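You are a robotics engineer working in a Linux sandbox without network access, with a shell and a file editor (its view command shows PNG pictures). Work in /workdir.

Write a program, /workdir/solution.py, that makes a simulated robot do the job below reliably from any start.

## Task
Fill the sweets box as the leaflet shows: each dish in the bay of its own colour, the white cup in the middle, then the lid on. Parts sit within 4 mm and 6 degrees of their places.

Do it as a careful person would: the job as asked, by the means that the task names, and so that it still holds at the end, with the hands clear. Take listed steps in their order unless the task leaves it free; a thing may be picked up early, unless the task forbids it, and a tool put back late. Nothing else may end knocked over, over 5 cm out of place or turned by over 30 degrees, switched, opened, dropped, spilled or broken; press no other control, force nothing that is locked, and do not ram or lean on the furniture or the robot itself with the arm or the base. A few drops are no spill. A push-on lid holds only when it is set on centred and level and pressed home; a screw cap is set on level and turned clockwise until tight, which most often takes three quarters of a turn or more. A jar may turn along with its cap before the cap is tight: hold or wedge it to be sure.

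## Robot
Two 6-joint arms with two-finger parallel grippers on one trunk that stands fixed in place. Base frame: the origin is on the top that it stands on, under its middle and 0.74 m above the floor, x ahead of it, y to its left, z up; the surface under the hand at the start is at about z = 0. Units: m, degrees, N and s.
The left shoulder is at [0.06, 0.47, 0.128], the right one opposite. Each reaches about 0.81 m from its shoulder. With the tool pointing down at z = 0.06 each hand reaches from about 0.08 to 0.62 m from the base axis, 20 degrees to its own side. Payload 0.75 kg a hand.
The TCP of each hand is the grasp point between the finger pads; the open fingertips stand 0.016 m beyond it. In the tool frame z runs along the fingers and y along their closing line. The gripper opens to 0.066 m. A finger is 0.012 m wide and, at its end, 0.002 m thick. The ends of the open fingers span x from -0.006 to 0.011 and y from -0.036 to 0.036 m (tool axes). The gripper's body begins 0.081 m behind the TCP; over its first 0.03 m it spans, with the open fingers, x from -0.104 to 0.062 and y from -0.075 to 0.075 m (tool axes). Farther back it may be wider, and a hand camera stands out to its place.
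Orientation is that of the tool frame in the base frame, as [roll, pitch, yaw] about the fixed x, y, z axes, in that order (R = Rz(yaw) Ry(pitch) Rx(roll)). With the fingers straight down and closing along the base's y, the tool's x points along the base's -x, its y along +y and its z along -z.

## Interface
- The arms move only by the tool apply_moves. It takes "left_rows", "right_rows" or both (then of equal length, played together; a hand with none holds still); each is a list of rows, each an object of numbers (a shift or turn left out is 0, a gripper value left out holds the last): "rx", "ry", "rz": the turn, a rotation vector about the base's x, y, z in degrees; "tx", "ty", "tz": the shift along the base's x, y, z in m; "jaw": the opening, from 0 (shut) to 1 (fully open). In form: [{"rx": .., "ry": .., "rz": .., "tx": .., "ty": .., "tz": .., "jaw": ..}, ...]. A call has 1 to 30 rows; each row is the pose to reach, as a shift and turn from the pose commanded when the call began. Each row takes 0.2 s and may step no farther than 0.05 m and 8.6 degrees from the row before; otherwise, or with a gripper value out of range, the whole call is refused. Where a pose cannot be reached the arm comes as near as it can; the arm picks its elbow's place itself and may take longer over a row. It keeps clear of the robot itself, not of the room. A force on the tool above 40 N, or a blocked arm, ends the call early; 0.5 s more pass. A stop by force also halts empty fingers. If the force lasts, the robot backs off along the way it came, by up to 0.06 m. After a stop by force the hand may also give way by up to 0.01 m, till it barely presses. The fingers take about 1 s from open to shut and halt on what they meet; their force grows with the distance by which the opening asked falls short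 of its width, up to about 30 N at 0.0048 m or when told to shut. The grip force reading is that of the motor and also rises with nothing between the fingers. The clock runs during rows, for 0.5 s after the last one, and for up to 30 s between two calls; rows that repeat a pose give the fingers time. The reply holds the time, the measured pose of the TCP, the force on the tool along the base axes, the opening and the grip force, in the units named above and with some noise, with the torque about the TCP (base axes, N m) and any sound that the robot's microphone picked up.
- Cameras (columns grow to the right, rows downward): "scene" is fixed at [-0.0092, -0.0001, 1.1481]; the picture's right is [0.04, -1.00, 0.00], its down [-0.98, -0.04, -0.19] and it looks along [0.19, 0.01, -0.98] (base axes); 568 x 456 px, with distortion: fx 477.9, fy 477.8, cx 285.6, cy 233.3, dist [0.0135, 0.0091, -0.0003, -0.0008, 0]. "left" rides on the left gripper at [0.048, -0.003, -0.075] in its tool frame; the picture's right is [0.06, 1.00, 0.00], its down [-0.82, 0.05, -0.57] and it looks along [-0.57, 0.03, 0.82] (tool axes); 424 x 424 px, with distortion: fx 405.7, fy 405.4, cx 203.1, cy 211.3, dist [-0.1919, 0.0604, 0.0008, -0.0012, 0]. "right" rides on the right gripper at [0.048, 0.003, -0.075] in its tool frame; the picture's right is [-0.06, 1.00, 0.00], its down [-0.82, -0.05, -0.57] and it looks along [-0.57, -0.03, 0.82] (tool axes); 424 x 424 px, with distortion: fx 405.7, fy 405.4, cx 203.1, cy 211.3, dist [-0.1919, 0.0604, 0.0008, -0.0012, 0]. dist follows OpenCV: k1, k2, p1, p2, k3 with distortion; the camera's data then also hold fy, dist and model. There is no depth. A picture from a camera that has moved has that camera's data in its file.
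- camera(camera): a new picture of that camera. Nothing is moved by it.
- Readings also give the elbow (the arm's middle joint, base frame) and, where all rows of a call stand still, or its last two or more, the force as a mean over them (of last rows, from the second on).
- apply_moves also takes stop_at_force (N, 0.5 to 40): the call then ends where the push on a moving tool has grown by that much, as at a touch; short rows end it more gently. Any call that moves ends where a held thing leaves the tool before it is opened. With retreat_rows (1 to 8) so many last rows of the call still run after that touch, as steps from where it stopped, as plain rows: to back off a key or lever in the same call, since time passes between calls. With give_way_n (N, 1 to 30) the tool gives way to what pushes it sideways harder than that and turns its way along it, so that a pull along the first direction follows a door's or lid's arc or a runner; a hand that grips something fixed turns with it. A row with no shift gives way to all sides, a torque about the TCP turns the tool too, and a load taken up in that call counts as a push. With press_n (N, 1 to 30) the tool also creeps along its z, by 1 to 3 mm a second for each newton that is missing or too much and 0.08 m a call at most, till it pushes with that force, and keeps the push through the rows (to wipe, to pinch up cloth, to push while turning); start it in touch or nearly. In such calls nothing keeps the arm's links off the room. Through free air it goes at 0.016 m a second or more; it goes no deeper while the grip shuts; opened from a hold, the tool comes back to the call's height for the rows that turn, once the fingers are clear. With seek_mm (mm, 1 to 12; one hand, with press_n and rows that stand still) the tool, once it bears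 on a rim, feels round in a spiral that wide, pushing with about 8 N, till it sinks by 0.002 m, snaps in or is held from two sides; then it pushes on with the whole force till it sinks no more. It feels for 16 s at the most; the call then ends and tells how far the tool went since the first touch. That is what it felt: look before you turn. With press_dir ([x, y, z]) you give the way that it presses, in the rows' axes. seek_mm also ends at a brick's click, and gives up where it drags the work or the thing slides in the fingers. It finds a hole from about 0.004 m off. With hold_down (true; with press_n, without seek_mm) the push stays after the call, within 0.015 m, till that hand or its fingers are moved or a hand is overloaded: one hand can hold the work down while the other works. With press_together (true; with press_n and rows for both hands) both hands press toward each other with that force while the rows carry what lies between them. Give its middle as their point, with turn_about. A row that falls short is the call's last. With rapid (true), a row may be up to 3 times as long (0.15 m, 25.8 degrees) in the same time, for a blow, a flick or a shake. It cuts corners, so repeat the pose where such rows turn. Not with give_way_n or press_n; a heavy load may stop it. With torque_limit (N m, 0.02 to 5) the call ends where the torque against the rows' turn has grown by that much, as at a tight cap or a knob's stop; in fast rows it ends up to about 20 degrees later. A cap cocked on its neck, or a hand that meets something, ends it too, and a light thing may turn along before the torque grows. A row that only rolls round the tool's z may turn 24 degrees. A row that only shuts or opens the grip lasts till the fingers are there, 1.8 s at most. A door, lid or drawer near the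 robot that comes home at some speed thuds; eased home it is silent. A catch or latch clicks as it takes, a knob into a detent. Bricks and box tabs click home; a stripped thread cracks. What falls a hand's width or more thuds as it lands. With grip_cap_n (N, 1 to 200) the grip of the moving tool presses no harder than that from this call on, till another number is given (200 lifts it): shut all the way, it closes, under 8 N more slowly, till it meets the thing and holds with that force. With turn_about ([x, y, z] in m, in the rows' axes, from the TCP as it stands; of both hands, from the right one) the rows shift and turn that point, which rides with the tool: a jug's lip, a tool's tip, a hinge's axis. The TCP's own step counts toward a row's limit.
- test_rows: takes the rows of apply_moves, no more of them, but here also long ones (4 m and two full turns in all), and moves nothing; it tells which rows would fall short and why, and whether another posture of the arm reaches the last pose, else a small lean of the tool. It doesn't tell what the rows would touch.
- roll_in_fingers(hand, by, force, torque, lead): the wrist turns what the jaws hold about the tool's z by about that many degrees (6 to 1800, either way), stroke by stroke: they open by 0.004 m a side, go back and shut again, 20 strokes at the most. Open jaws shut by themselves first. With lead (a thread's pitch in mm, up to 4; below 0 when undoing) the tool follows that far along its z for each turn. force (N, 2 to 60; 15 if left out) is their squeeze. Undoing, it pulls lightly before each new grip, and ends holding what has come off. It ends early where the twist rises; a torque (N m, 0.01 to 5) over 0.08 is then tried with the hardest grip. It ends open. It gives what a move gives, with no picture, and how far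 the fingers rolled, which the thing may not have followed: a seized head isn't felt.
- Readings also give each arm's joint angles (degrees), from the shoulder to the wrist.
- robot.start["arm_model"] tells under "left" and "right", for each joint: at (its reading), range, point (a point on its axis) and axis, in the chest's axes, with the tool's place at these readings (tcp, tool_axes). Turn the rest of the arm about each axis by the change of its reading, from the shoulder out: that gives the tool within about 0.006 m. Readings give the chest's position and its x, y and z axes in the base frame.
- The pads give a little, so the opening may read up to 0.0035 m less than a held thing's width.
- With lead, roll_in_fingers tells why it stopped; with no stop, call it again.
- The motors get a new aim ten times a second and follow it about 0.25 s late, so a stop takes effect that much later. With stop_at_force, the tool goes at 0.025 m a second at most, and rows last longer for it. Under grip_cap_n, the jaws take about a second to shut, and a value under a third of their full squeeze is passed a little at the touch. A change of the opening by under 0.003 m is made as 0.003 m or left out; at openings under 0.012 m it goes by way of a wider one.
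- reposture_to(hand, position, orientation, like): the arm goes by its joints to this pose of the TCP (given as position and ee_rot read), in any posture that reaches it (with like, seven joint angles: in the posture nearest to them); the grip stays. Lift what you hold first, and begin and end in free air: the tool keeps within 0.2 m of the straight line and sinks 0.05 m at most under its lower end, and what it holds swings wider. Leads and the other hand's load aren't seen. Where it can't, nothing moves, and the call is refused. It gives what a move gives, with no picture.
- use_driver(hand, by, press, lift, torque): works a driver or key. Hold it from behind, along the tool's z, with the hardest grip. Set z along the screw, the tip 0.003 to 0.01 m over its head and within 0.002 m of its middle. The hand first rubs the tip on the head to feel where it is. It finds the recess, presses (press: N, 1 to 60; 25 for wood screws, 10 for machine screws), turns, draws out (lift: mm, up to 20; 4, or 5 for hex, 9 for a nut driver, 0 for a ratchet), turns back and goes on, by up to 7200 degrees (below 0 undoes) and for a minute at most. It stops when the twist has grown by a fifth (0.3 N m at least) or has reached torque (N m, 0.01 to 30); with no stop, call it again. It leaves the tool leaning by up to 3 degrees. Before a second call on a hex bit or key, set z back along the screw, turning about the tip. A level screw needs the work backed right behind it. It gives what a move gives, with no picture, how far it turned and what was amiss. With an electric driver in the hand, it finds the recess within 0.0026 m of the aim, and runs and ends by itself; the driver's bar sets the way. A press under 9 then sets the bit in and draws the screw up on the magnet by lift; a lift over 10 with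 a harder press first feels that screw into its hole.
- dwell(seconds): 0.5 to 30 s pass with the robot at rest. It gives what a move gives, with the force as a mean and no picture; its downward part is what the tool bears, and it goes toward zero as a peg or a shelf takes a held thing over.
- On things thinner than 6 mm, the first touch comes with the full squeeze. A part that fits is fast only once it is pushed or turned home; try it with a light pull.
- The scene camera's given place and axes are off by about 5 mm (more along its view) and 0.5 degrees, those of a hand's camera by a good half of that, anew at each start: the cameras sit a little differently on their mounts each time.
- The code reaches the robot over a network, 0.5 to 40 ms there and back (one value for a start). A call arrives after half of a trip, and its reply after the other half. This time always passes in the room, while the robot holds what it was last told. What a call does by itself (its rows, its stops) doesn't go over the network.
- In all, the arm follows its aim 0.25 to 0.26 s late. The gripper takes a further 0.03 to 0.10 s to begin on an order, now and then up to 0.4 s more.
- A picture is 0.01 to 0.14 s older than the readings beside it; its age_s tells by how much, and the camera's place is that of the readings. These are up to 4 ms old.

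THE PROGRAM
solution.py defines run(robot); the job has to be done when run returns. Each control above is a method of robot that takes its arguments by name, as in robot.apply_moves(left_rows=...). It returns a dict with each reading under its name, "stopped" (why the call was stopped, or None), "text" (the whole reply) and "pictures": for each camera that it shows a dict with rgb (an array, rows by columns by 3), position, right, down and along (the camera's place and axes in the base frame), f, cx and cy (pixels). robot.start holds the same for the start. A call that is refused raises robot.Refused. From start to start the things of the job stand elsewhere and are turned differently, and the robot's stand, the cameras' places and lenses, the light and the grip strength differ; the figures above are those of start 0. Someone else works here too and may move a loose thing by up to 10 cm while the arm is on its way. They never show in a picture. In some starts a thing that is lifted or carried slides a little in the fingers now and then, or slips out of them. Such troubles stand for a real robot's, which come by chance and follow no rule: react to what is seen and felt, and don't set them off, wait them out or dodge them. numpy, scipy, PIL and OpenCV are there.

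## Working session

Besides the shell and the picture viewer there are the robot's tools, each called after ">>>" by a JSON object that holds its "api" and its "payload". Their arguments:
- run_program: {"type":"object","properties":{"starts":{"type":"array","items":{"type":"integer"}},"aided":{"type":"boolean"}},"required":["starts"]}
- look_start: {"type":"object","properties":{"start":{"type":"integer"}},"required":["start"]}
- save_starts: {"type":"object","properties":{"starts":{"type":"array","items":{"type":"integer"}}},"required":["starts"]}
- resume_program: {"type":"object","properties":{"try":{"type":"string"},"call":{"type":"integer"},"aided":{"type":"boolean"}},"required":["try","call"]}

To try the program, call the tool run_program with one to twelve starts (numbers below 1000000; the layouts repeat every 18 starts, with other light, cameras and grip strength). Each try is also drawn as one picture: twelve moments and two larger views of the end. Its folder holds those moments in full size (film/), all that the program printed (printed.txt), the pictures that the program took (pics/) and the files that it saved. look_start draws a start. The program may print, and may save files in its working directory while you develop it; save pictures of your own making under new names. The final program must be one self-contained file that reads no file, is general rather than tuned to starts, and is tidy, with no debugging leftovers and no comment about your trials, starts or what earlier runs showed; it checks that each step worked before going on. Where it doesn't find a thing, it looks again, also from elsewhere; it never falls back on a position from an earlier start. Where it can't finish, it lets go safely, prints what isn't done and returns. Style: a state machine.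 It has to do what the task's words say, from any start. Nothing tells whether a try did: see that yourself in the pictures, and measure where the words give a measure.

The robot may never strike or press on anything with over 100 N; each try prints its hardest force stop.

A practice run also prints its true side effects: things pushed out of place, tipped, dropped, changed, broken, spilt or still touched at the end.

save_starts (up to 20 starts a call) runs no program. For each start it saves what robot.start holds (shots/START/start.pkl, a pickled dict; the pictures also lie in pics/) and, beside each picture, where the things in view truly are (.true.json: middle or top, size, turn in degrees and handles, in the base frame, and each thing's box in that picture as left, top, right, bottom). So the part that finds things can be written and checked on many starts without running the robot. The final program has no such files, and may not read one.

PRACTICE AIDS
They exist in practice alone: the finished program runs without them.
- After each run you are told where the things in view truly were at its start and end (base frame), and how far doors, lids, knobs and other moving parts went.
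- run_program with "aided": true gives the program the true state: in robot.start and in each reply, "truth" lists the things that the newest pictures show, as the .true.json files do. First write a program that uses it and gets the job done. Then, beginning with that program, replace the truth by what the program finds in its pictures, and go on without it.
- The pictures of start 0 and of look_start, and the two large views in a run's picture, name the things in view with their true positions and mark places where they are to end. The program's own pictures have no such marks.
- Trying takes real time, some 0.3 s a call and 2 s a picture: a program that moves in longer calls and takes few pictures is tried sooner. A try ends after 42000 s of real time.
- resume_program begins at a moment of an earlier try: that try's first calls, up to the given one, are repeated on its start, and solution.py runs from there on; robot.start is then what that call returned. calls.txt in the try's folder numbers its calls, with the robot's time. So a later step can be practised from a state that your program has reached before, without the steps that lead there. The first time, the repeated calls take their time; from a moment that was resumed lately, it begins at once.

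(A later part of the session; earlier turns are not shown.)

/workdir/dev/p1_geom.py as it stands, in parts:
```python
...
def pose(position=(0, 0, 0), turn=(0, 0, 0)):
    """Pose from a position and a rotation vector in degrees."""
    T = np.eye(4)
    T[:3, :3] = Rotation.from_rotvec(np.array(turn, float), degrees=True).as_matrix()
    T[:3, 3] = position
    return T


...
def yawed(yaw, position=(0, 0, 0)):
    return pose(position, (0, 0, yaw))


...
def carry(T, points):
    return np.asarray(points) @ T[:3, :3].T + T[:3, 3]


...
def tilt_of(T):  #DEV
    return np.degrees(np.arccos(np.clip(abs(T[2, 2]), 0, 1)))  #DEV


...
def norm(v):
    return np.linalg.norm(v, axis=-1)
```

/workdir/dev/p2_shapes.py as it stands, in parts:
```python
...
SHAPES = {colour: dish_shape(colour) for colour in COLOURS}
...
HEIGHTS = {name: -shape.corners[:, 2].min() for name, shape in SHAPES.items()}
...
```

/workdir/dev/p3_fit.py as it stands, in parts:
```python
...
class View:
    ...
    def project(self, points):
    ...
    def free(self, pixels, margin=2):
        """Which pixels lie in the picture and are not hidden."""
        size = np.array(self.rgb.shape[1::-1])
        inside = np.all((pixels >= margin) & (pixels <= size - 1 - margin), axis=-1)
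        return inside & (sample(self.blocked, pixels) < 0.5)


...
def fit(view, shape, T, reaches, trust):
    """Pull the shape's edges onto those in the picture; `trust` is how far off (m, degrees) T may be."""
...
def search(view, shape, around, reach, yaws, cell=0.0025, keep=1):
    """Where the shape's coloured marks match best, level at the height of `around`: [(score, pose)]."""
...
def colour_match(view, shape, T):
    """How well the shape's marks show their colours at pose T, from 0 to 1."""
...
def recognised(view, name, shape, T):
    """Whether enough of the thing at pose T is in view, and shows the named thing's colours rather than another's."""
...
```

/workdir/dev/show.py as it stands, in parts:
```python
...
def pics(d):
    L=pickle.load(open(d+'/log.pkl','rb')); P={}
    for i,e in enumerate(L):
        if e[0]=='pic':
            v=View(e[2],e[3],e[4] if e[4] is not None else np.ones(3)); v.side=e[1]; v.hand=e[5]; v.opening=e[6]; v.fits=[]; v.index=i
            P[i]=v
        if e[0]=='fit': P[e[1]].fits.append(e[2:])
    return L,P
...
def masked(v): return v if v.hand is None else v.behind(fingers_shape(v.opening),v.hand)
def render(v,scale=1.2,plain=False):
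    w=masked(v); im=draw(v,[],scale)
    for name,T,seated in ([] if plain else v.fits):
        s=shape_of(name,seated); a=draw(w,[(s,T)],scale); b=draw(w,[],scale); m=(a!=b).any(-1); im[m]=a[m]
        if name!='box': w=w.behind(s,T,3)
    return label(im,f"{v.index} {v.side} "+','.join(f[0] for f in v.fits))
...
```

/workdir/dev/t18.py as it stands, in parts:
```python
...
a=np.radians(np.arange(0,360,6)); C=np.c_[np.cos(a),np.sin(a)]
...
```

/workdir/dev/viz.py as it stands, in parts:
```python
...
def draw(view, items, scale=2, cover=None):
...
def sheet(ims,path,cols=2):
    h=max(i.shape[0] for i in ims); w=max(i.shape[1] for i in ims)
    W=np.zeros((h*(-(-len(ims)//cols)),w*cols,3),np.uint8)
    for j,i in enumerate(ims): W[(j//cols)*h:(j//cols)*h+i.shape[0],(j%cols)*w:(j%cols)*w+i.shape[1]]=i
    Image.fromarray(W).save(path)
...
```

```bash
cd /workdir; cat dev/p4_hand.py dev/p5_plan.py
```

```text
from p3_fit import *  #DEV
LOG = []  #DEV

# ---------------------------------------------------------------- the arms

DOWN = np.diag([-1.0, 1.0, -1.0, 1.0])    # the tool pointing down, its camera looking toward +x
WRIST = np.array([0.0, 0.0, -0.2])
REACH = 0.598                             # from shoulder to wrist, the elbow still a little bent
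JOINTS = [0, 1, 3, 4, 5, 6]
CRAMPED = 0.25                            # this near to its shoulder, the hand may meet the arm's own foot
STIFFNESS = 2000                          # N/m: about how the push grows as the aim sinks below what the tool touches
ROW_KEYS = ("tx", "ty", "tz", "rx", "ry", "rz")


class Stopped(Exception):
    """A move ended early."""


class Hand:
    """An arm with its gripper and camera."""

    def __init__(self, robot, side):
        self.robot, self.side, self.reading = robot, side, robot.start
        model = robot.start["arm_model"][side]
        chest = framed(robot.start["chest axes"], robot.start["chest position"])
        self.model_angles = np.array(model["at"])[JOINTS]
        self.pivots = carry(chest, model["point"])[JOINTS]
        self.axes = (np.array(model["axis"]) @ chest[:3, :3].T)[JOINTS]
        self.shoulder = self.pivots[1]
        self.lag = np.zeros(6)
        self.skew = np.zeros(3)    # the true attitude against the reading, in axes that turn with the arm
        self.offset = np.zeros(3)  # the true position against the reading
        self.mount = inverse(self.read_pose) @ camera_pose(robot.start["pictures"][side])
        self.gains = []

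    @property
    def read_pose(self):
        turn = Rotation.from_euler("xyz", self.reading[self.side + "_ee_rot"], degrees=True)
        return pose(self.reading[self.side + "_position"], turn.as_rotvec(degrees=True))

    @property
    def T(self):
        return self.corrected(self.read_pose, 1)

    @property
    def joints(self):
        return np.array(self.reading[self.side + "_joint angles"])[JOINTS]

    @property
    def play(self):
        """The degrees by which each moving joint trails its aim; the shoulder's grows as the arm reaches out."""
        return np.array([0.14, 1.9 * self.polar(self.T)[1], 0.08, 0.1, 0.17, 0.12])

    @property
    def opening(self):
        return self.reading[self.side + "_width"]

    @property
    def squeeze(self):
        return self.reading[self.side + "_grasp_force"]

    @property
    def push(self):
        """How hard the tool bears down, the joints' friction included."""
        return self.reading[self.side + "_wrist_force"][2]

    def arm(self, T):
        """From the shoulder to the wrist, with the tool at pose T."""
        return carry(self.corrected(T, -1), WRIST) - self.shoulder

    def corrected(self, T, sign):
        """From a pose as read to the true one (sign 1), or back (sign -1)."""
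        heading = bearing(carry(T, WRIST) - self.shoulder)
        V = pose(turn=sign * carry(yawed(heading), self.skew)) @ T
        V[:3, 3] = T[:3, 3] + sign * self.offset
        return V

    def jacobian(self):
        T, tcp, columns = np.eye(4), self.read_pose[:3, 3], []
        for pivot, axis, angle in zip(self.pivots, self.axes, self.joints - self.model_angles):
            turn = T[:3, :3] @ axis
            columns.append(np.r_[np.radians(np.cross(turn, tcp - carry(T, pivot))), turn])
            T = T @ pose(pivot, axis * angle) @ pose(-pivot)
        return np.array(columns).T

    def polar(self, T):
        """A pose as heading and radius from the shoulder, height, yaw against the heading, and lean."""
        offset, yaw = T[:3, 3] - self.shoulder, yaw_of(T @ DOWN)
        lean = turn_of(inverse(yawed(yaw) @ DOWN) @ T)
        return np.r_[bearing(offset), norm(offset[:2]), T[2, 3], wrap(yaw - bearing(offset)), lean]

    def from_polar(self, polar):
        heading, radius, height, yaw, *lean = polar
        return yawed(heading, self.shoulder * (1, 1, 0)) @ yawed(yaw, (radius, 0, height)) @ DOWN @ pose(turn=lean)

    def reachable(self, T):
        """The pose, drawn toward the shoulder as far as the arm's length demands."""
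        arm = self.arm(T)
        excess = norm(arm[:2]) - np.sqrt((REACH + 0.004) ** 2 - arm[2] ** 2)
        return shifted(T, -max(excess, 0) * arm * (1, 1, 0) / norm(arm[:2]))

    def arc(self, A, B, shares, pull=0.0):
        """Poses on the way round the shoulder from A to B, drawn in by `pull` in the middle."""
        a, b = self.polar(A), self.polar(B)
        inward = np.eye(7)[1] * pull
        return [self.reachable(self.from_polar(a + (b - a) * t - inward * np.sin(np.pi * t))) for t in shares]

    def steps(self, path):
        return np.array([np.concatenate(gap(self.read_pose, self.corrected(T, -1))) for T in path])

    def rows(self, steps, **jaw):
        return {self.side + "_rows": [dict(zip(ROW_KEYS, map(float, step)), **jaw) for step in steps]}

    def gets_to(self, T):
        """Whether the hand can come down to a pose without meeting the robot's own body."""
        if self.polar(T)[1] > CRAMPED:
            return True
        path = self.arc(self.T, shifted(T, 0.12 * UP), (0.25, 0.5, 0.75, 1))
        path.append(self.from_polar(self.polar(T) - (0, 0.006, 0.002, 0, 0, 0, 0)))
        return "fall short" not in self.robot.test_rows(**self.rows(self.steps(path)))["text"]

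    def send(self, steps, **jaw):
        self.reading = self.robot.apply_moves(**self.rows(steps, **jaw))
        LOG.append(("move", self.side, self.rows(steps, **jaw)[self.side + "_rows"][-1], len(steps), {k: v for k, v in self.reading.items() if k != "truth"}))  #DEV
        if self.reading["stopped"]:
            raise Stopped(self.reading["stopped"])

    def move(self, goal, pull=0.0, pace=0.03):
        """Go to a pose with a soft start and stop. Short moves also take up the play of the joints."""
        start = self.T
        samples = self.arc(start, goal, np.linspace(0, 1, 9), pull)
        length, turn = np.sum([[norm(part) for part in gap(*pair)] for pair in zip(samples, samples[1:])], axis=0)
        count = int(1.6 * max(length / pace, turn / 8)) + 2
        if count > 30:
            self.move(samples[4], pace=pace)
            return self.move(goal, pace=pace)
        shares = (1 - np.cos(np.linspace(0, np.pi, count + 1)[1:])) / 2
        steps = self.steps(self.arc(start, goal, shares, pull))
        jacobian, before, aim = self.jacobian(), self.joints, np.zeros(6)
        if length < 0.08 and turn < 25:
            wanted = np.linalg.lstsq(jacobian, steps[-1], rcond=None)[0]
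            if abs(wanted[1]) < 0.7 and wanted[1] * self.lag[1] <= 0.1:
                # The shoulder has the most play: rather lean a little than turn it back.
                weights = np.array([2000] * 3 + [1] * 3)
                wanted = np.linalg.lstsq(jacobian * (1, 0, 1, 1, 1, 1) * weights[:, None], steps[-1] * weights, rcond=None)[0]
                steps = np.outer(shares, jacobian @ wanted)
            slack = np.where(abs(wanted) > 0.03, self.play * np.sign(wanted) - self.lag, 0)
            steps, aim = steps + jacobian @ slack, wanted + slack
        self.send(steps)
        moved, play = self.joints - before, self.play
        self.lag = np.where(abs(moved) > 0.15 + play / 5, play * np.sign(moved), np.clip(self.lag + aim, -play, play))
        LOG.append(("goal", self.side, start, goal, self.T, moved, aim))  #DEV

    def rise(self, height):
        """Go straight up to a height; after a push, the first move only takes the push off."""
        for _ in range(3):
            if self.T[2, 3] < height - 0.008:
                self.move(shifted(self.T, (height - self.T[2, 3]) * UP), pace=0.015)

    def ease(self):
        """Take a downward push off the tool without lifting it."""
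        if self.push > 6:
            self.send([np.r_[(self.push - 3) / STIFFNESS * UP, 0, 0, 0]])

    def set_jaw(self, opening):
        self.send(np.zeros((2, 6)), jaw=opening / FULL_OPENING)

    def look(self):
        """A picture from the hand's camera, without the part that its fingers hide."""
        return self.raw_view().behind(fingers_shape(self.opening), self.T)

    def raw_view(self):
        picture = self.robot.camera(camera=self.side)["pictures"][self.side]
        gains = white_balance(picture["rgb"])
        if gains is not None:
            self.gains.append(gains)
        view = View(picture, self.T @ self.mount, np.median(self.gains or [np.ones(3)], axis=0))
        view.index = len(LOG)  #DEV
        LOG.append(("pic", self.side, picture, view.T, np.median(self.gains or [np.ones(3)], axis=0), self.T, self.opening))  #DEV
        return view

    def calibrate_mount(self):
        """Find the camera's true place on the gripper from how it sees the fingers."""
        view, shape = self.raw_view(), fingers_shape(self.opening)
        results = [fit(view, shape, self.T @ pose(shift), (35, 20, 10, 5, 3, 2), (0.01, 0.7))
                   for shift in itertools.product((-0.004, 0.004), repeat=3)]
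        result = max(results, key=lambda result: result.merit)
        note("mount", self.side, round(result.share, 2), result.count, gap(self.T, result.T)[0] * 1000)  #DEV
        if result.share < 0.85:
            return False
        self.mount = inverse(result.T) @ self.T @ self.mount
        return True

    def calibrate_skew(self, first, second):
        """Correct the attitude from two sights (hand's pose, box's pose) of the level, resting box."""
        travel = (second[0] - first[0])[:2, 3]
        seeming = travel - (second[1] - first[1])[:2, 3]
        turn = np.degrees(np.cross((first[1] + second[1])[:3, 2] / 2, UP))
        turn[2] = wrap(bearing(travel) - bearing(seeming))
        note("skew", self.side, turn, norm(seeming) * 1000, norm(travel) * 1000)  #DEV
        if abs(norm(seeming) - norm(travel)) > 0.008 or norm(turn) > 12:
            return False
        self.skew = self.skew + carry(yawed(-bearing(self.arm(self.T))), turn)
        return True


def note(*items):  #DEV
    text = " ".join(str(np.round(i, 1).tolist()) if isinstance(i, np.ndarray) else f"{i:.2f}" if isinstance(i, float) else str(i) for i in items)  #DEV
    LOG.append(("note", text))  #DEV
from p4_hand import *  #DEV

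# ---------------------------------------------------------------- where the hands can go, and how to take a part

GRIP_HEIGHTS = dict(dict.fromkeys(COLOURS, -0.013), white=-0.0115, lid=0.006)    # of the fingertips over a part's origin
POLE_RADIUS = 0.03        # the trunk's pole at the origin
IMPOSSIBLE = 1000.0


def hand_points(opening):
    """Points on the fingers and on the gripper's body, with the room that each wants round it."""
    fingers = [tip + (root - tip) * share for tip, root in (finger(opening, 1), finger(opening, -1))
               for share in (0, 0.1, 0.2, 0.35, 0.5, 0.75, 1)]
    body = dots(np.array([[-0.104, -0.035], [-0.02, -0.075], [0.062, -0.075], [0.062, 0.075], [-0.02, 0.075],
                          [-0.104, 0.035]]), 0.04)
    points = np.vstack(fingers + [at(body, -0.081), at(body, -0.14), at(hexagon(0.04), -0.24)])
    return points, np.where(points[:, 2] < -0.06, 0.012, 0.001)


OPEN_HAND = hand_points(FULL_OPENING)


def grasps(name):
    """The poses of the tool, in the part's frame, that hold it: [(cost, pose)]."""
    return [((pitch / 16) ** 2, yawed(yaw, GRIP_HEIGHTS[name] * UP) @ DOWN @ pose(turn=(0, pitch, 0)) @ pose(-FINGERTIP))
            for yaw in range(90, 450, 180 if name in COLOURS else 60) for pitch in (0, -8, 8, -16, 16, -24, 24)]


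def entries(name, grasp):
    """The ways to come down for a grasp: [(cost, pose)]. The pads square up a dish that is taken aslant."""
    tips = GRIP_HEIGHTS[name] * UP
    return [(abs(slant) / 3, pose(tips - abs(slant) / 10000 * UP, (0, slant, 0)) @ pose(-tips) @ grasp)
            for slant in ((0, -7, 7, -14, 14, -20, 20) if name in COLOURS else (0,))]


def seats(name):
    """The part's right poses in the box's frame."""
    return [SEATS[name] @ yawed(yaw) for yaw in range(0, 360, SHAPES[name].period)]


class Plan:
    """Which hand takes a part by which grasp and entry, and to which seat in the box or spot on the table."""

    def __init__(self, cost, hand=None, grasp=None, entry=None, seat=None, spot=None):
        self.cost, self.hand, self.grasp, self.entry, self.seat, self.spot = cost, hand, grasp, entry, seat, spot


def cost_of(plan):
    return plan.cost


def displaced(planned, seen):
    """Whether two poses are too far apart for one plan to serve for both."""
    shift, turn = gap(planned, seen)
    return norm(shift) > 0.025 or norm(turn) > 15


class Room:
    """What has been seen of the things on the table."""

    def __init__(self):
        self.poses, self.seated, self.overviews = {}, {}, []
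        self.tried = []    # poses at which a hand has already gone for a part

    def box(self):
        """The box's shape with the dishes that sit in it."""
        inside = {name: T for name, T in self.seated.items() if name != "lid"}
        shape = box_shape(inside)
        for name, T in inside.items():
            shape = shape.plus(SHAPES[name], T)
        return shape

    def put(self, name, T):
        self.poses[name] = T
        if name == "box":
            self.poses.update({part: T @ seat for part, seat in self.seated.items()})

    def in_box(self, T):
        return "box" in self.poses and norm((T - self.poses["box"])[:2, 3]) < 0.09

    def judge(self, name):
        """Whether a part sits in its place, as it and the box were last seen."""
        seen = inverse(self.poses["box"]) @ self.poses[name]
        seat = nearest(seats(name), seen)
        shift, turn = gap(seat, seen)
        note("SEAT", name, shift * 1000, turn)  #DEV
        self.seated.pop(name, None)
        level = -0.006 < shift[2] < 0.0035 and norm(turn[:2]) < (2.7 if name == "lid" else 5)
        if level and norm(shift[:2]) < 0.004 and abs(turn[2]) < 5:
            self.seated[name] = shifted(seat @ yawed(turn[2]), np.clip(shift, -0.0014, 0.0014) * (1, 1, 0))
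        return name in self.seated

    def clearance(self, points, ignore=()):
        """For each point, about how far it is from the nearest thing."""
        gaps = norm(points[:, :2]) - POLE_RADIUS
        for name, T in self.poses.items():
            if name not in ignore:
                hull = SHAPES[name].hull @ inverse(T)
                gaps = np.minimum(gaps, (points @ hull[:, :3].T + hull[:, 3]).max(1))
        return gaps

    def room_for(self, T, ignore=()):
        points, margins = OPEN_HAND
        return (self.clearance(carry(T, points), ignore) - margins).min()

    def strain(self, hand, T, ignore=()):
        """How awkward it is for the hand to come down to a pose."""
        stretch = norm(hand.arm(shifted(T, 0.02 * UP)))
        if not 0.17 < stretch < REACH:
            return IMPOSSIBLE
        roll = abs(wrap(yaw_of(T @ DOWN) - bearing(hand.arm(T))))
        if roll > 155:
            return IMPOSSIBLE
        cramp = CRAMPED - 0.09 + min(roll, 70) / 1000 - norm((T[:3, 3] - hand.shoulder)[:2])
        return (max(stretch - 0.575, 0) / 0.012 + max(cramp, 0) / 0.03 + max(roll - 90, 0) / 90
                + (max(0.005 - self.room_for(T, ignore), 0) / 0.004) ** 2)

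    def bare(self, points):
        """For each point, how surely it is plain table top."""
        sights = [sample(view.like("table"), pixels) * view.free(pixels)
                  for view in self.overviews for pixels in [view.project(points)]]
        return np.max(sights, axis=0)

    def plan(self, hands, name):
        """The easiest way to seat a part; where no one hand can, to a spot from which the other can go on."""
        def easiest(options, count):
            options = sorted((option for option in options if option.cost < IMPOSSIBLE), key=cost_of)
            possible = (option for option in options
                        if option.entry is None or option.hand.gets_to(self.poses[name] @ option.entry))
            return list(itertools.islice(possible, count))

        inside = ("box", name) + tuple(self.seated)
        picks, places, wholes = [], [], []
        for hand, (cost, grasp) in itertools.product(hands, grasps(name)):
            end, seat = min(((self.strain(hand, self.poses["box"] @ seat @ grasp, inside), seat) for seat in seats(name)),
                            key=lambda pair: pair[0])
            places.append(Plan(cost + end, hand, grasp, seat=seat))
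            for slant, entry in entries(name, grasp):
                T = self.poses[name] @ entry
                repeats = sum(not displaced(T, tried) for tried in self.tried)
                picks.append(Plan(cost + slant + 2 * repeats + self.strain(hand, T, (name,)), hand, grasp, entry))
                if not slant:
                    wholes.append(Plan(picks[-1].cost + end, hand, grasp, entry, seat))
        direct = easiest(wholes, 1)
        if direct and direct[0].cost < 4:
            return direct[0]
        return min(direct + [self.relay(name, easiest(picks, 6), easiest(places, 6))], key=cost_of)

    def relay(self, name, picks, places):
        """The easiest way to a free spot on the table from which one of the later `places` can go on."""
        def easiest(options, spot):
            return min(((option.cost + self.strain(option.hand, spot @ option.grasp, (name,)), option)
                        for option in options), key=lambda pair: pair[0], default=(IMPOSSIBLE, None))

        footprint = at(patch(hexagon(norm(SHAPES[name].corners[:, :2]).max())), 0)
        best = Plan(IMPOSSIBLE)
        for x, y in itertools.product(np.arange(0.10, 0.5, 0.02), np.arange(-0.4, 0.4, 0.02)):
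            room = self.clearance(footprint + (x, y, 0.012), (name,)).min()
            if room < 0.003:
                continue
            base = 3 + max(0.025 - room, 0) / 0.015 + 12 * (1 - self.bare(footprint + (x, y, 0)).mean())
            for yaw in range(0, 360, 30) if base < best.cost else ():
                spot = yawed(yaw, (x, y, HEIGHTS[name]))
                cost, pick = easiest(picks, spot)
                if base + cost < best.cost:
                    cost += base + easiest(places, spot)[0]
                    if cost < best.cost:
                        best = Plan(cost, pick.hand, pick.grasp, pick.entry, spot=spot)
        return best

    def viewpoint(self, hand, target, distance, yaw=0):
        """A free pose from which the hand's camera has the target between its fingers; None if there is none."""
        sight = carry(hand.mount, distance * np.array([0, -0.14, 1]))
        heading = bearing(target - hand.shoulder)
        for pitch, turn in itertools.product((0, -15, -30), (0, 35, -35, 70, -70, 110, -110)):
            T = yawed(heading + yaw + turn, target) @ DOWN @ pose(turn=(0, pitch, 0)) @ pose(-sight)
            polar = hand.polar(T)
            if norm(hand.arm(T)) < REACH - 0.01 and polar[1] > 0.16 and abs(polar[3]) < 155 and self.room_for(T) > 0.01:
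                return T
        return None

    def route(self, hand, goal, height, load=np.zeros((0, 3)), ignore=()):
        """The lowest clear way to a pose: (height, pull toward the shoulder)."""
        points = np.vstack([OPEN_HAND[0], load])
        ways = []
        for lift, pull in itertools.product((0, 0.03, 0.06), (0, 0.05, 0.1, 0.15)):
            ends = [shifted(T, max(height + lift - T[2, 3], 0) * UP) for T in (hand.T, goal)]
            room = min(self.clearance(carry(T, points), ignore).min()
                       for T in hand.arc(*ends, np.linspace(0.1, 0.9, 14), pull))
            ways.append((min(room, 0.02) - 0.01 * lift - 0.001 * pull, height + lift, pull))
            if room >= 0.02:
                break
        return max(ways)[1:]
```

```bash
cd /workdir; cat dev/t45.py; cat dev/show.py; cat dev/summ.py; cat runs/019_start38/notes.txt | cut -c1-170 | head -120
```

```text
import pickle,sys
from p6_job import *
from viz import *
L=pickle.load(open('log38.pkl','rb')); ims=[]
lid=pose((0.39,-0.29,0.064))
for i,e in enumerate(L):
    if e[0]=='pic':
        v=View(e[2],e[3],e[4] if e[4] is not None else np.ones(3)); px=v.project(lid[:3,3][None])[0]
        print(i,e[1],np.round(e[4],2) if e[4] is not None else None,np.round(px),end=' | ')
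        if e[1]=='scene' and not ims or (e[1]!='scene' and v.free(px[None])[0]): ims.append(label(cv2.resize(draw(v,[],1),(424,424)),str(i)))
sheet(ims[:12],'/tmp/a.png',4)
import sys,pickle
from viz import *
from p6_job import *
def pics(d):
    L=pickle.load(open(d+'/log.pkl','rb')); P={}
    for i,e in enumerate(L):
        if e[0]=='pic':
            v=View(e[2],e[3],e[4] if e[4] is not None else np.ones(3)); v.side=e[1]; v.hand=e[5]; v.opening=e[6]; v.fits=[]; v.index=i
            P[i]=v
        if e[0]=='fit': P[e[1]].fits.append(e[2:])
    return L,P
def shape_of(name,seated):
    r=Room(); r.seated=seated; return r.box() if name=='box' else SHAPES[name]
def masked(v): return v if v.hand is None else v.behind(fingers_shape(v.opening),v.hand)
def render(v,scale=1.2,plain=False):
    w=masked(v); im=draw(v,[],scale)
    for name,T,seated in ([] if plain else v.fits):
        s=shape_of(name,seated); a=draw(w,[(s,T)],scale); b=draw(w,[],scale); m=(a!=b).any(-1); im[m]=a[m]
        if name!='box': w=w.behind(s,T,3)
    return label(im,f"{v.index} {v.side} "+','.join(f[0] for f in v.fits))
if __name__=='__main__':
    L,P=pics('/workdir/runs/'+sys.argv[1]); a=sys.argv[2]
    ids=[i for i in P if int(a.split('-')[0])<=i<=int(a.split('-')[1])] if '-' in a else [max(k for k in P if k<=int(x)) for x in a.split(',')]
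    sc=float(sys.argv[3]) if len(sys.argv)>3 else 1.0
    sheet([render(P[i],sc,'plain' in sys.argv) for i in ids],'/tmp/a.png',min(len(ids),max(1,int(1750/(424*sc)))))
import sys,glob,pickle,re,numpy as np
def notes(d): return [l.split(' ',1) for l in open(d+'/notes.txt').read().split('\n')]
for d in sorted(glob.glob('/workdir/runs/'+sys.argv[1]+'_*'),key=lambda d:int(d.split('start')[1])):
    if not glob.glob(d+'/notes.txt'): print(d,'NO NOTES'); continue
    N=notes(d); out=[]; seats=[]; low=[]
    for i,t in N:
        w=t.split()
        if w[0]=='STATE' and w[1] in('find','recover','find_box','put_aside'): out.append(f"{i}:{w[1]}:{w[2]}")
        if w[0]=='STOP': out.append(f"{i}:STOP[{t[5:60]}]")
        if w[0]=='track' and w[2]=='LOST': out.append(f"{i}:LOST:{w[1]}")
        elif w[0]=='track' and float(w[2])<0.8: out.append(f"{i}:weak:{w[1]}:{w[2]}")
        if w[0]=='leaflet' and float(w[1])<0.8: out.append('leaflet '+w[1])
        if w[0]=='mount' and float(w[2])<0.9: out.append('mount '+w[2])
        if w[0]=='plan' and 'seat' not in t: out.append(f"{i}:relay:{w[1]}")
        if w[0]=='SEAT': seats.append([float(x) for x in re.findall(r'-?[\d.]+',t)])
    S=np.array(seats) if seats else np.zeros((1,6))
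    print(d.split('/')[-1],open(d+'/printed.txt').read().strip().split('\n')[-1],'| seat xy %.1f z %.1f..%.1f (%.1f) tilt %.1f yaw %.1f |'%(np.hypot(S[:,0],S[:,1]).max(),S[:,2].min(),S[:,2].max(),np.median(S[:,2]),np.hypot(S[:,3],S[:,4]).max(),abs(S[:,5]).max()),' '.join(out)[:1500])
0 STATE prepare None left 0.00
2 mount left 1.0 163 [3.9, 0.9, -1.9]
6 mount right 0.99 165 [-0.0, -0.9, 1.0]
9 STATE survey None right 11.40
11 leaflet 0.67 [552.0, 44.0, 0.0] -6.00
12 STATE align None right 11.40
16 spot box 0.9358108 554 [346.2, -57.5, -1.6] -4.88 4.06
21 spot box 0.88659793 430 [346.5, -54.9, 1.3] -4.78 3.27
26 spot box 0.962963 468 [344.3, -58.3, -2.9] -4.76 3.95
28 skew right [-1.3, -3.3, 3.1] 74.19 73.89
30 spot box 0.9526749 463 [352.4, -58.3, 0.5] -1.71 0.62
39 spot box 0.95364237 432 [373.8, -64.4, 3.1] 1.12 3.08
44 spot box 0.94931775 487 [378.8, -70.0, -3.2] 1.35 3.59
46 skew left [-0.2, 3.3, -4.8] 84.18 86.71
48 spot box 0.957115 491 [359.0, -72.0, -3.7] -3.42 0.33
50 offset right [3.3, -6.9, -0.5] [0.2, -0.4, -0.9]
51 offset left [-3.3, 6.9, 3.7] [-0.2, 0.4, 0.9]
52 STATE take_stock None left 39.00
56 leaflet 0.84 [576.0, -96.0, 0.0] 0.00
62 leaflet 0.98 [556.0, -76.0, 0.0] 3.00
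68 spot red 0.97931033 142 [255.7, 116.1, 40.5] 10.71 0.33
70 spot pink 0.9929578 141 [166.8, 110.5, 30.4] 6.49 0.57
91 spot white 0.959848 101 [182.3, -365.7, 47.7] -1.02 12.83
98 spot green 0.94382024 84 [449.8, 303.7, 22.7] 165.95 15.34
112 spot yellow 1.0 102 [549.3, 208.2, 39.1] -85.87 8.15
136 spot purple 0.93793106 136 [360.4, 338.0, 41.5] -2.60 0.57
176 spot blue 0.9705882 99 [212.8, 313.2, 40.0] 110.61 9.98
192 STATE finish None right 258.60
```

```bash
cd /workdir/dev; python t45.py; ls ../runs/019_start38; cat viz.py
```

```text
1 left [0.89 1.   1.06] [-488.  127.] | 5 right [0.94 1.   1.06] [-47. 188.] | 10 scene [0.87 1.   1.06] [434. 284.] | 15 right [0.94 1.   1.06] [-290. -116.] | 20 right [0.93 1.   1.06] [-101.  -28.] | 25 right [0.93 1.   1.06] [-322. -133.] | 29 right [0.93 1.   1.06] [-280. -167.] | 38 left [0.91 1.   1.05] [166. 409.] | 43 left [0.92 1.   1.05] [ 20. 378.] | 47 left [0.92 1.   1.05] [ 54. 391.] | 55 left [0.92 1.   1.05] [-34. 220.] | 61 right [0.93 1.   1.06] [ 88. -63.] | 67 left [0.92 1.   1.05] [182. 451.] | 74 left [0.92 1.   1.05] [-207.  280.] | 77 left [0.92 1.   1.05] [588. 326.] | 82 scene [0.88 1.   1.06] [434. 284.] | 85 left [0.92 1.   1.05] [405. 414.] | 90 right [0.93 1.   1.06] [392. 310.] | 97 left [0.92 1.   1.05] [-113.  356.] | 102 left [0.92 1.   1.05] [-2348. -2249.] | 105 left [0.92 1.   1.05] [282. 443.] | 108 scene [0.88 1.   1.06] [434. 284.] | 111 left [0.92 1.   1.05] [111. 439.] | 118 right [0.93 1.   1.06] [-16. 257.] | 121 right [0.93 1.   1.06] [  1. 249.] | 126 left [0.92 1.   1.05] [-190.  320.] | 129 left [0.92 1.   1.05] [ 56. 432.] | 132 left [0.92 1.   1.05] [-448.  297.] | 135 left [0.92 1.   1.05] [-100.  424.] | 142 right [0.93 1.   1.06] [ -83. -345.] | 145 right [0.93 1.   1.06] [-140.  -13.]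 | 150 left [0.92 1.   1.05] [306. 469.] | 153 left [0.92 1.   1.05] [-808.   26.] | 156 left [0.92 1.   1.05] [-795.  352.] | 159 left [0.92 1.   1.05] [-18. 468.] | 164 right [0.93 1.   1.06] [-456.  -57.] | 167 right [0.93 1.   1.06] [212. -18.] | 170 right [0.93 1.   1.06] [100. 217.] | 175 left [0.92 1.   1.05] [-2504. -2488.] | 182 right [0.93 1.   1.06] [-204.   68.] | 185 right [0.93 1.   1.06] [456.  25.] | 188 right [0.93 1.   1.06] [366. 270.] | 191 right [0.93 1.   1.06] [-360.   54.] | calls.txt
film.png
log.pkl
notes.txt
printed.txt
solution.py
from p3_fit import *
from PIL import Image
def draw(view, items, scale=2, cover=None):
    im=cv2.resize(np.clip(view.rgb,0,255).astype(np.uint8),None,fx=scale,fy=scale,interpolation=cv2.INTER_CUBIC)
    if view.blocked.any():
        b=cv2.resize(view.blocked,None,fx=scale,fy=scale)>0.5
        cs,_=cv2.findContours(b.astype(np.uint8),cv2.RETR_LIST,cv2.CHAIN_APPROX_NONE); cv2.drawContours(im,cs,-1,(255,128,0),1)
    for it in items:
        shape,T=it[:2]; cv=it[2] if len(it)>2 else cover
        p,n,f,e=outline(view,shape,T)
        if not len(p): continue
        px=view.project(carry(T,p)); o=find_edges(view,px,n,f,e,2)
        for q,oo in zip(px,o):
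            c=(0,255,0) if abs(oo)<1 else (255,0,255)
            cv2.circle(im,tuple(np.round(((q+0.5)*scale-0.5)*16).astype(int)),16,c,-1,cv2.LINE_AA,4)
    return im
def sheet(ims,path,cols=2):
    h=max(i.shape[0] for i in ims); w=max(i.shape[1] for i in ims)
    W=np.zeros((h*(-(-len(ims)//cols)),w*cols,3),np.uint8)
    for j,i in enumerate(ims): W[(j//cols)*h:(j//cols)*h+i.shape[0],(j%cols)*w:(j%cols)*w+i.shape[1]]=i
    Image.fromarray(W).save(path)
def label(im,t):
    im=np.ascontiguousarray(im); cv2.putText(im,t,(4,14),0,0.45,(0,0,0),3); cv2.putText(im,t,(4,14),0,0.45,(255,255,255),1); return im
def dark_mask(v):
    m=((v.rgb.max(-1)<75)&(np.ptp(v.rgb,axis=-1)<22)).astype(np.uint8)
    m=cv2.morphologyEx(m,cv2.MORPH_OPEN,np.ones((15,15),np.uint8))
    v.blocked=cv2.dilate(m,np.ones((11,11),np.uint8)).astype(np.float32)
```

View /tmp/a.png

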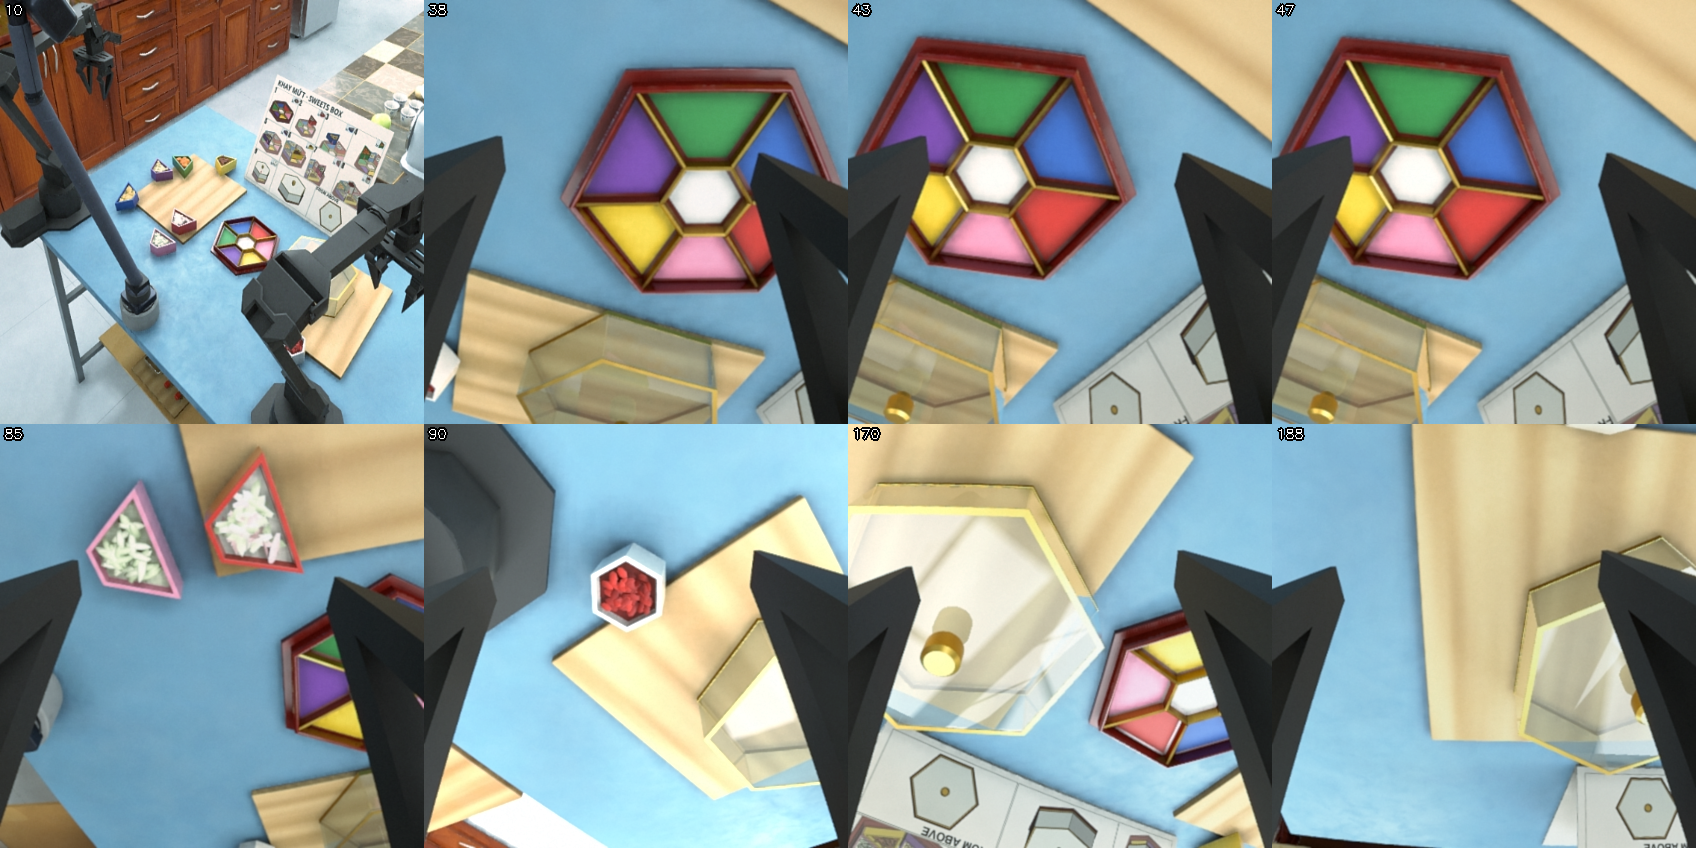

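```bash
cd /workdir/dev; cat > t46.py <<'E'
import pickle,sys,time
from show import *
L,P=pics('/workdir/runs/019_start38')
truth=dict(lid=(0.39,-0.29),red=(.2557,.116),pink=(.1668,.1105),white=(.182,-.3657),green=(.45,.304),yellow=(.549,.208),purple=(.36,.338),blue=(.213,.313),box=(.355,-.065))
def cands(v,name):
    s=SHAPES[name]; lv=0 if name=='box' else HEIGHTS[name]+0.006
    return search(v,s,(0.33,0,lv),(0.3,0.52),np.arange(0,s.period,4+s.period/45),0.003,keep=3)
for i in (10,55,61):
    v=masked(P[i]); print('view',i)
    for name in truth:
        t=time.time(); c=cands(v,name); px=v.project(np.array([[*truth[name],0.03]]))
        print('  ',name,'inview' if v.free(px)[0] else 'hidden',[(round(s,2),int(1000*norm(T[:2,3]-truth[name]))) for s,T in c],round(time.time()-t,2))
for i in (38,43,47,90,170,188):
    v=masked(P[i]); print(i,[(round(s,2),int(1000*norm(T[:2,3]-truth['lid']))) for s,T in cands(v,'lid')])
v=masked(P[170]); s=SHAPES['lid']
for score,T in search(v,s,(0.39,-0.29,0.06),0.16,np.arange(0,60,5),keep=2):
    print(score,T[:3,3])
    rough=fit(v,s,T,(14,8),(0.04,(2.5,2.5,25.0))); r=fit(v,s,rough.T,(8,5,3,2),(0.04,15.)); print(r.share,r.count,r.T[:3,3],colour_match(v,s,r.T),recognised(v,'lid',s,r.T))
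sheet([render(P[i],1.3) for i in (55,61)]+[draw(v,[(s,r.T)],1.3)],'/tmp/a.png',3)
E
python t46.py
```

```text
view 10
   lid inview [(0.38, 426), (0.34, 219), (0.31, 188)] 0.15
   red inview [(0.64, 19), (0.45, 203), (0.38, 255)] 0.07
   pink inview [(0.5, 22), (0.18, 10), (0.16, 292)] 0.07
   white inview [(0.47, 451), (0.33, 16), (0.3, 470)] 0.04
   green inview [(0.35, 30), (0.15, 926), (0.15, 909)] 0.08
   yellow inview [(0.4, 32), (0.35, 431), (0.23, 450)] 0.08
   purple inview [(0.46, 84), (0.44, 452), (0.42, 24)] 0.07
   blue inview [(0.64, 18), (0.39, 40), (0.32, 49)] 0.07
   box inview [(0.57, 19), (0.29, 29), (0.25, 47)] 0.44
view 55
   lid hidden [(0.4, 501), (0.27, 239), (0.26, 416)] 0.13
   red hidden [(0.4, 212), (0.29, 195), (0.28, 232)] 0.08
   pink hidden [(0.24, 321), (0.23, 332), (0.2, 300)] 0.08
   white hidden [(0.3, 374), (0.19, 689), (0.18, 289)] 0.05
   green hidden [(0.17, 380), (0.15, 823), (0.15, 678)] 0.08
   yellow inview [(0.59, 12), (0.23, 405), (0.22, 384)] 0.08
   purple hidden [(0.25, 154), (0.25, 145), (0.25, 171)] 0.08
   blue hidden [(0.25, 252), (0.25, 249), (0.24, 251)] 0.08
   box inview [(0.51, 20), (0.27, 19), (0.25, 44)] 0.5
view 61
   lid hidden [(0.33, 424), (0.22, 218), (0.21, 547)] 0.13
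   red hidden [(0.5, 221), (0.49, 269), (0.29, 291)] 0.08
   pink hidden [(0.27, 202), (0.23, 317), (0.22, 533)] 0.08
   white hidden [(0.35, 329), (0.34, 357), (0.31, 327)] 0.05
   green hidden [(0.24, 399), (0.19, 399), (0.19, 412)] 0.08
   yellow hidden [(0.22, 22), (0.21, 58), (0.16, 28)] 0.07
   purple hidden [(0.31, 242), (0.25, 272), (0.24, 273)] 0.07
   blue hidden [(0.19, 394), (0.19, 233), (0.18, 257)] 0.07
   box inview [(0.47, 8), (0.29, 34), (0.25, 36)] 0.45
38 [(0.37, 73), (0.34, 104), (0.33, 144)]
43 [(0.51, 40), (0.46, 40), (0.29, 110)]
47 [(0.5, 10), (0.43, 22), (0.3, 110)]
90 [(0.24, 42), (0.22, 66), (0.21, 208)]
170 [(0.41, 15), (0.36, 362), (0.3, 134)]
188 [(0.28, 4), (0.22, 33), (0.22, 35)]
0.4235672950744629 [ 0.3775 -0.295   0.06  ]
0.49375 158 [ 0.37609369 -0.29388863  0.0621669 ] 0.47037026286125183 True
0.32057878375053406 [ 0.3075 -0.1825  0.06  ]
0.08116883 25 [ 0.30703712 -0.18073     0.05350169] 0.2722831666469574 True
```

View /tmp/a.png

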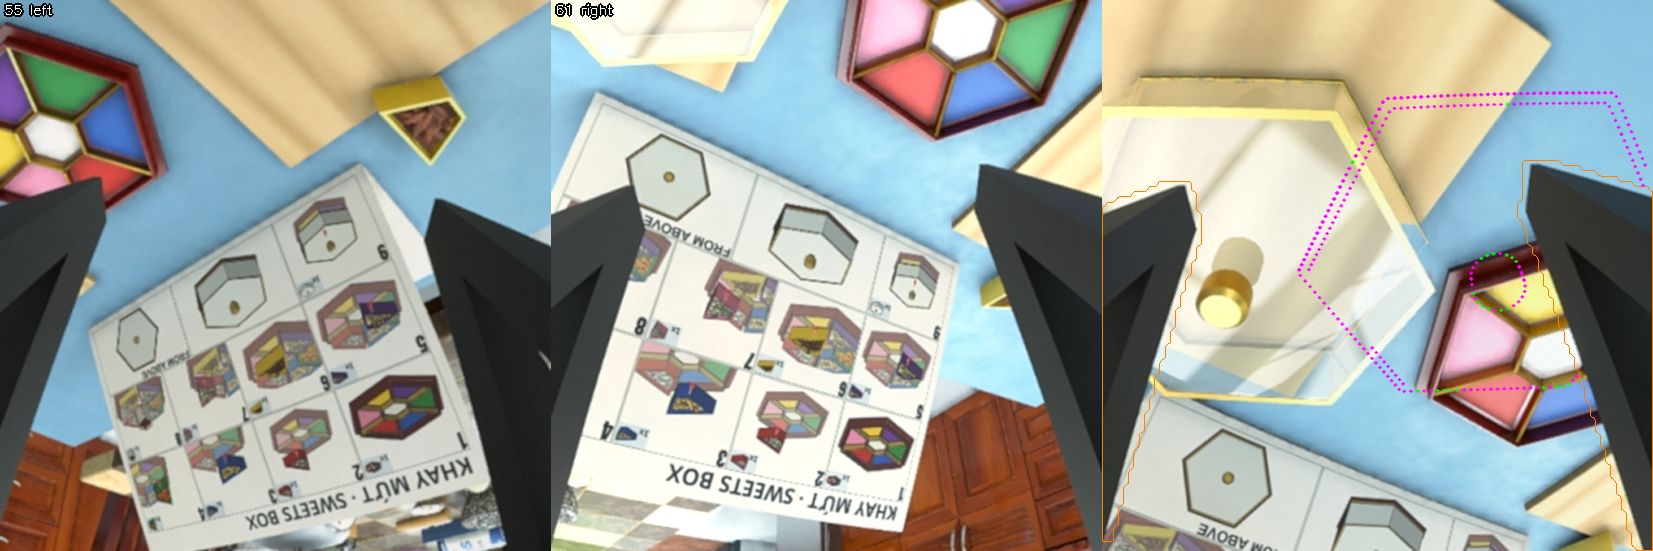

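```bash
cd /workdir/dev; cat > t47.py <<'E'
from show import *
L,P=pics('/workdir/runs/019_start38')
v=masked(P[170]); s=SHAPES['lid']; ims=[]
score,T=search(v,s,(0.39,-0.29,0.06),0.16,np.arange(0,60,5),keep=2)[0]
leans = [(0, 0, 0)] + [carry(yawed(yaw), (6, 0, 0)) for yaw in range(0, 360, 60)]
best=None
for lean in leans:
    rough=fit(v,s,T@pose(turn=lean),(14,8),(0.04,(2.5,2.5,25.0))); r=fit(v,s,rough.T,(8,5,3,2),(0.04,15.)); print(r.share,r.count,r.T[:3,3],tilt_of(r.T))
    if best is None or r.merit>best.merit: best=r
sheet([draw(v,[],2),draw(v,[(s,best.T)],2)],'/tmp/a.png',2)
print(v.rgb[80:95,100].round(), v.rgb[200,245:260].round())
E
python t47.py
```

```text
0.49375 158 [ 0.37609369 -0.29388863  0.0621669 ] 6.018575953583063
0.5079872 159 [ 0.37745274 -0.29201081  0.05492928] 9.244662999574938
0.50961536 159 [ 0.37802181 -0.29082488  0.05077904] 11.08328507683449
0.40199336 121 [ 0.37873972 -0.29474963  0.05436286] 1.4692998063031735
0.4276316 130 [ 0.38123735 -0.29296597  0.04701277] 5.456438577643424
0.5111821 160 [ 0.37644506 -0.29564132  0.0687206 ] 5.392892341712794
0.50961536 159 [ 0.3763671  -0.29569612  0.06899697] 5.258072131613015
[[192. 172. 121.]
 [187. 171. 116.]
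 [205. 197. 132.]
 [248. 240. 165.]
 [255. 252. 168.]
 [255. 252. 164.]
 [255. 251. 163.]
 [255. 251. 164.]
 [255. 251. 167.]
 [255. 250. 177.]
 [252. 246. 192.]
 [245. 240. 206.]
 [244. 238. 217.]
 [243. 237. 221.]
 [243. 237. 222.]] [[156. 191. 206.]
 [148. 192. 214.]
 [144. 194. 219.]
 [142. 194. 221.]
 [141. 194. 221.]
 [140. 193. 221.]
 [141. 192. 220.]
 [141. 189. 217.]
 [143. 188. 215.]
 [142. 187. 214.]
 [141. 186. 213.]
 [139. 183. 211.]
 [137. 182. 210.]
 [136. 182. 210.]
 [136. 181. 209.]]
```

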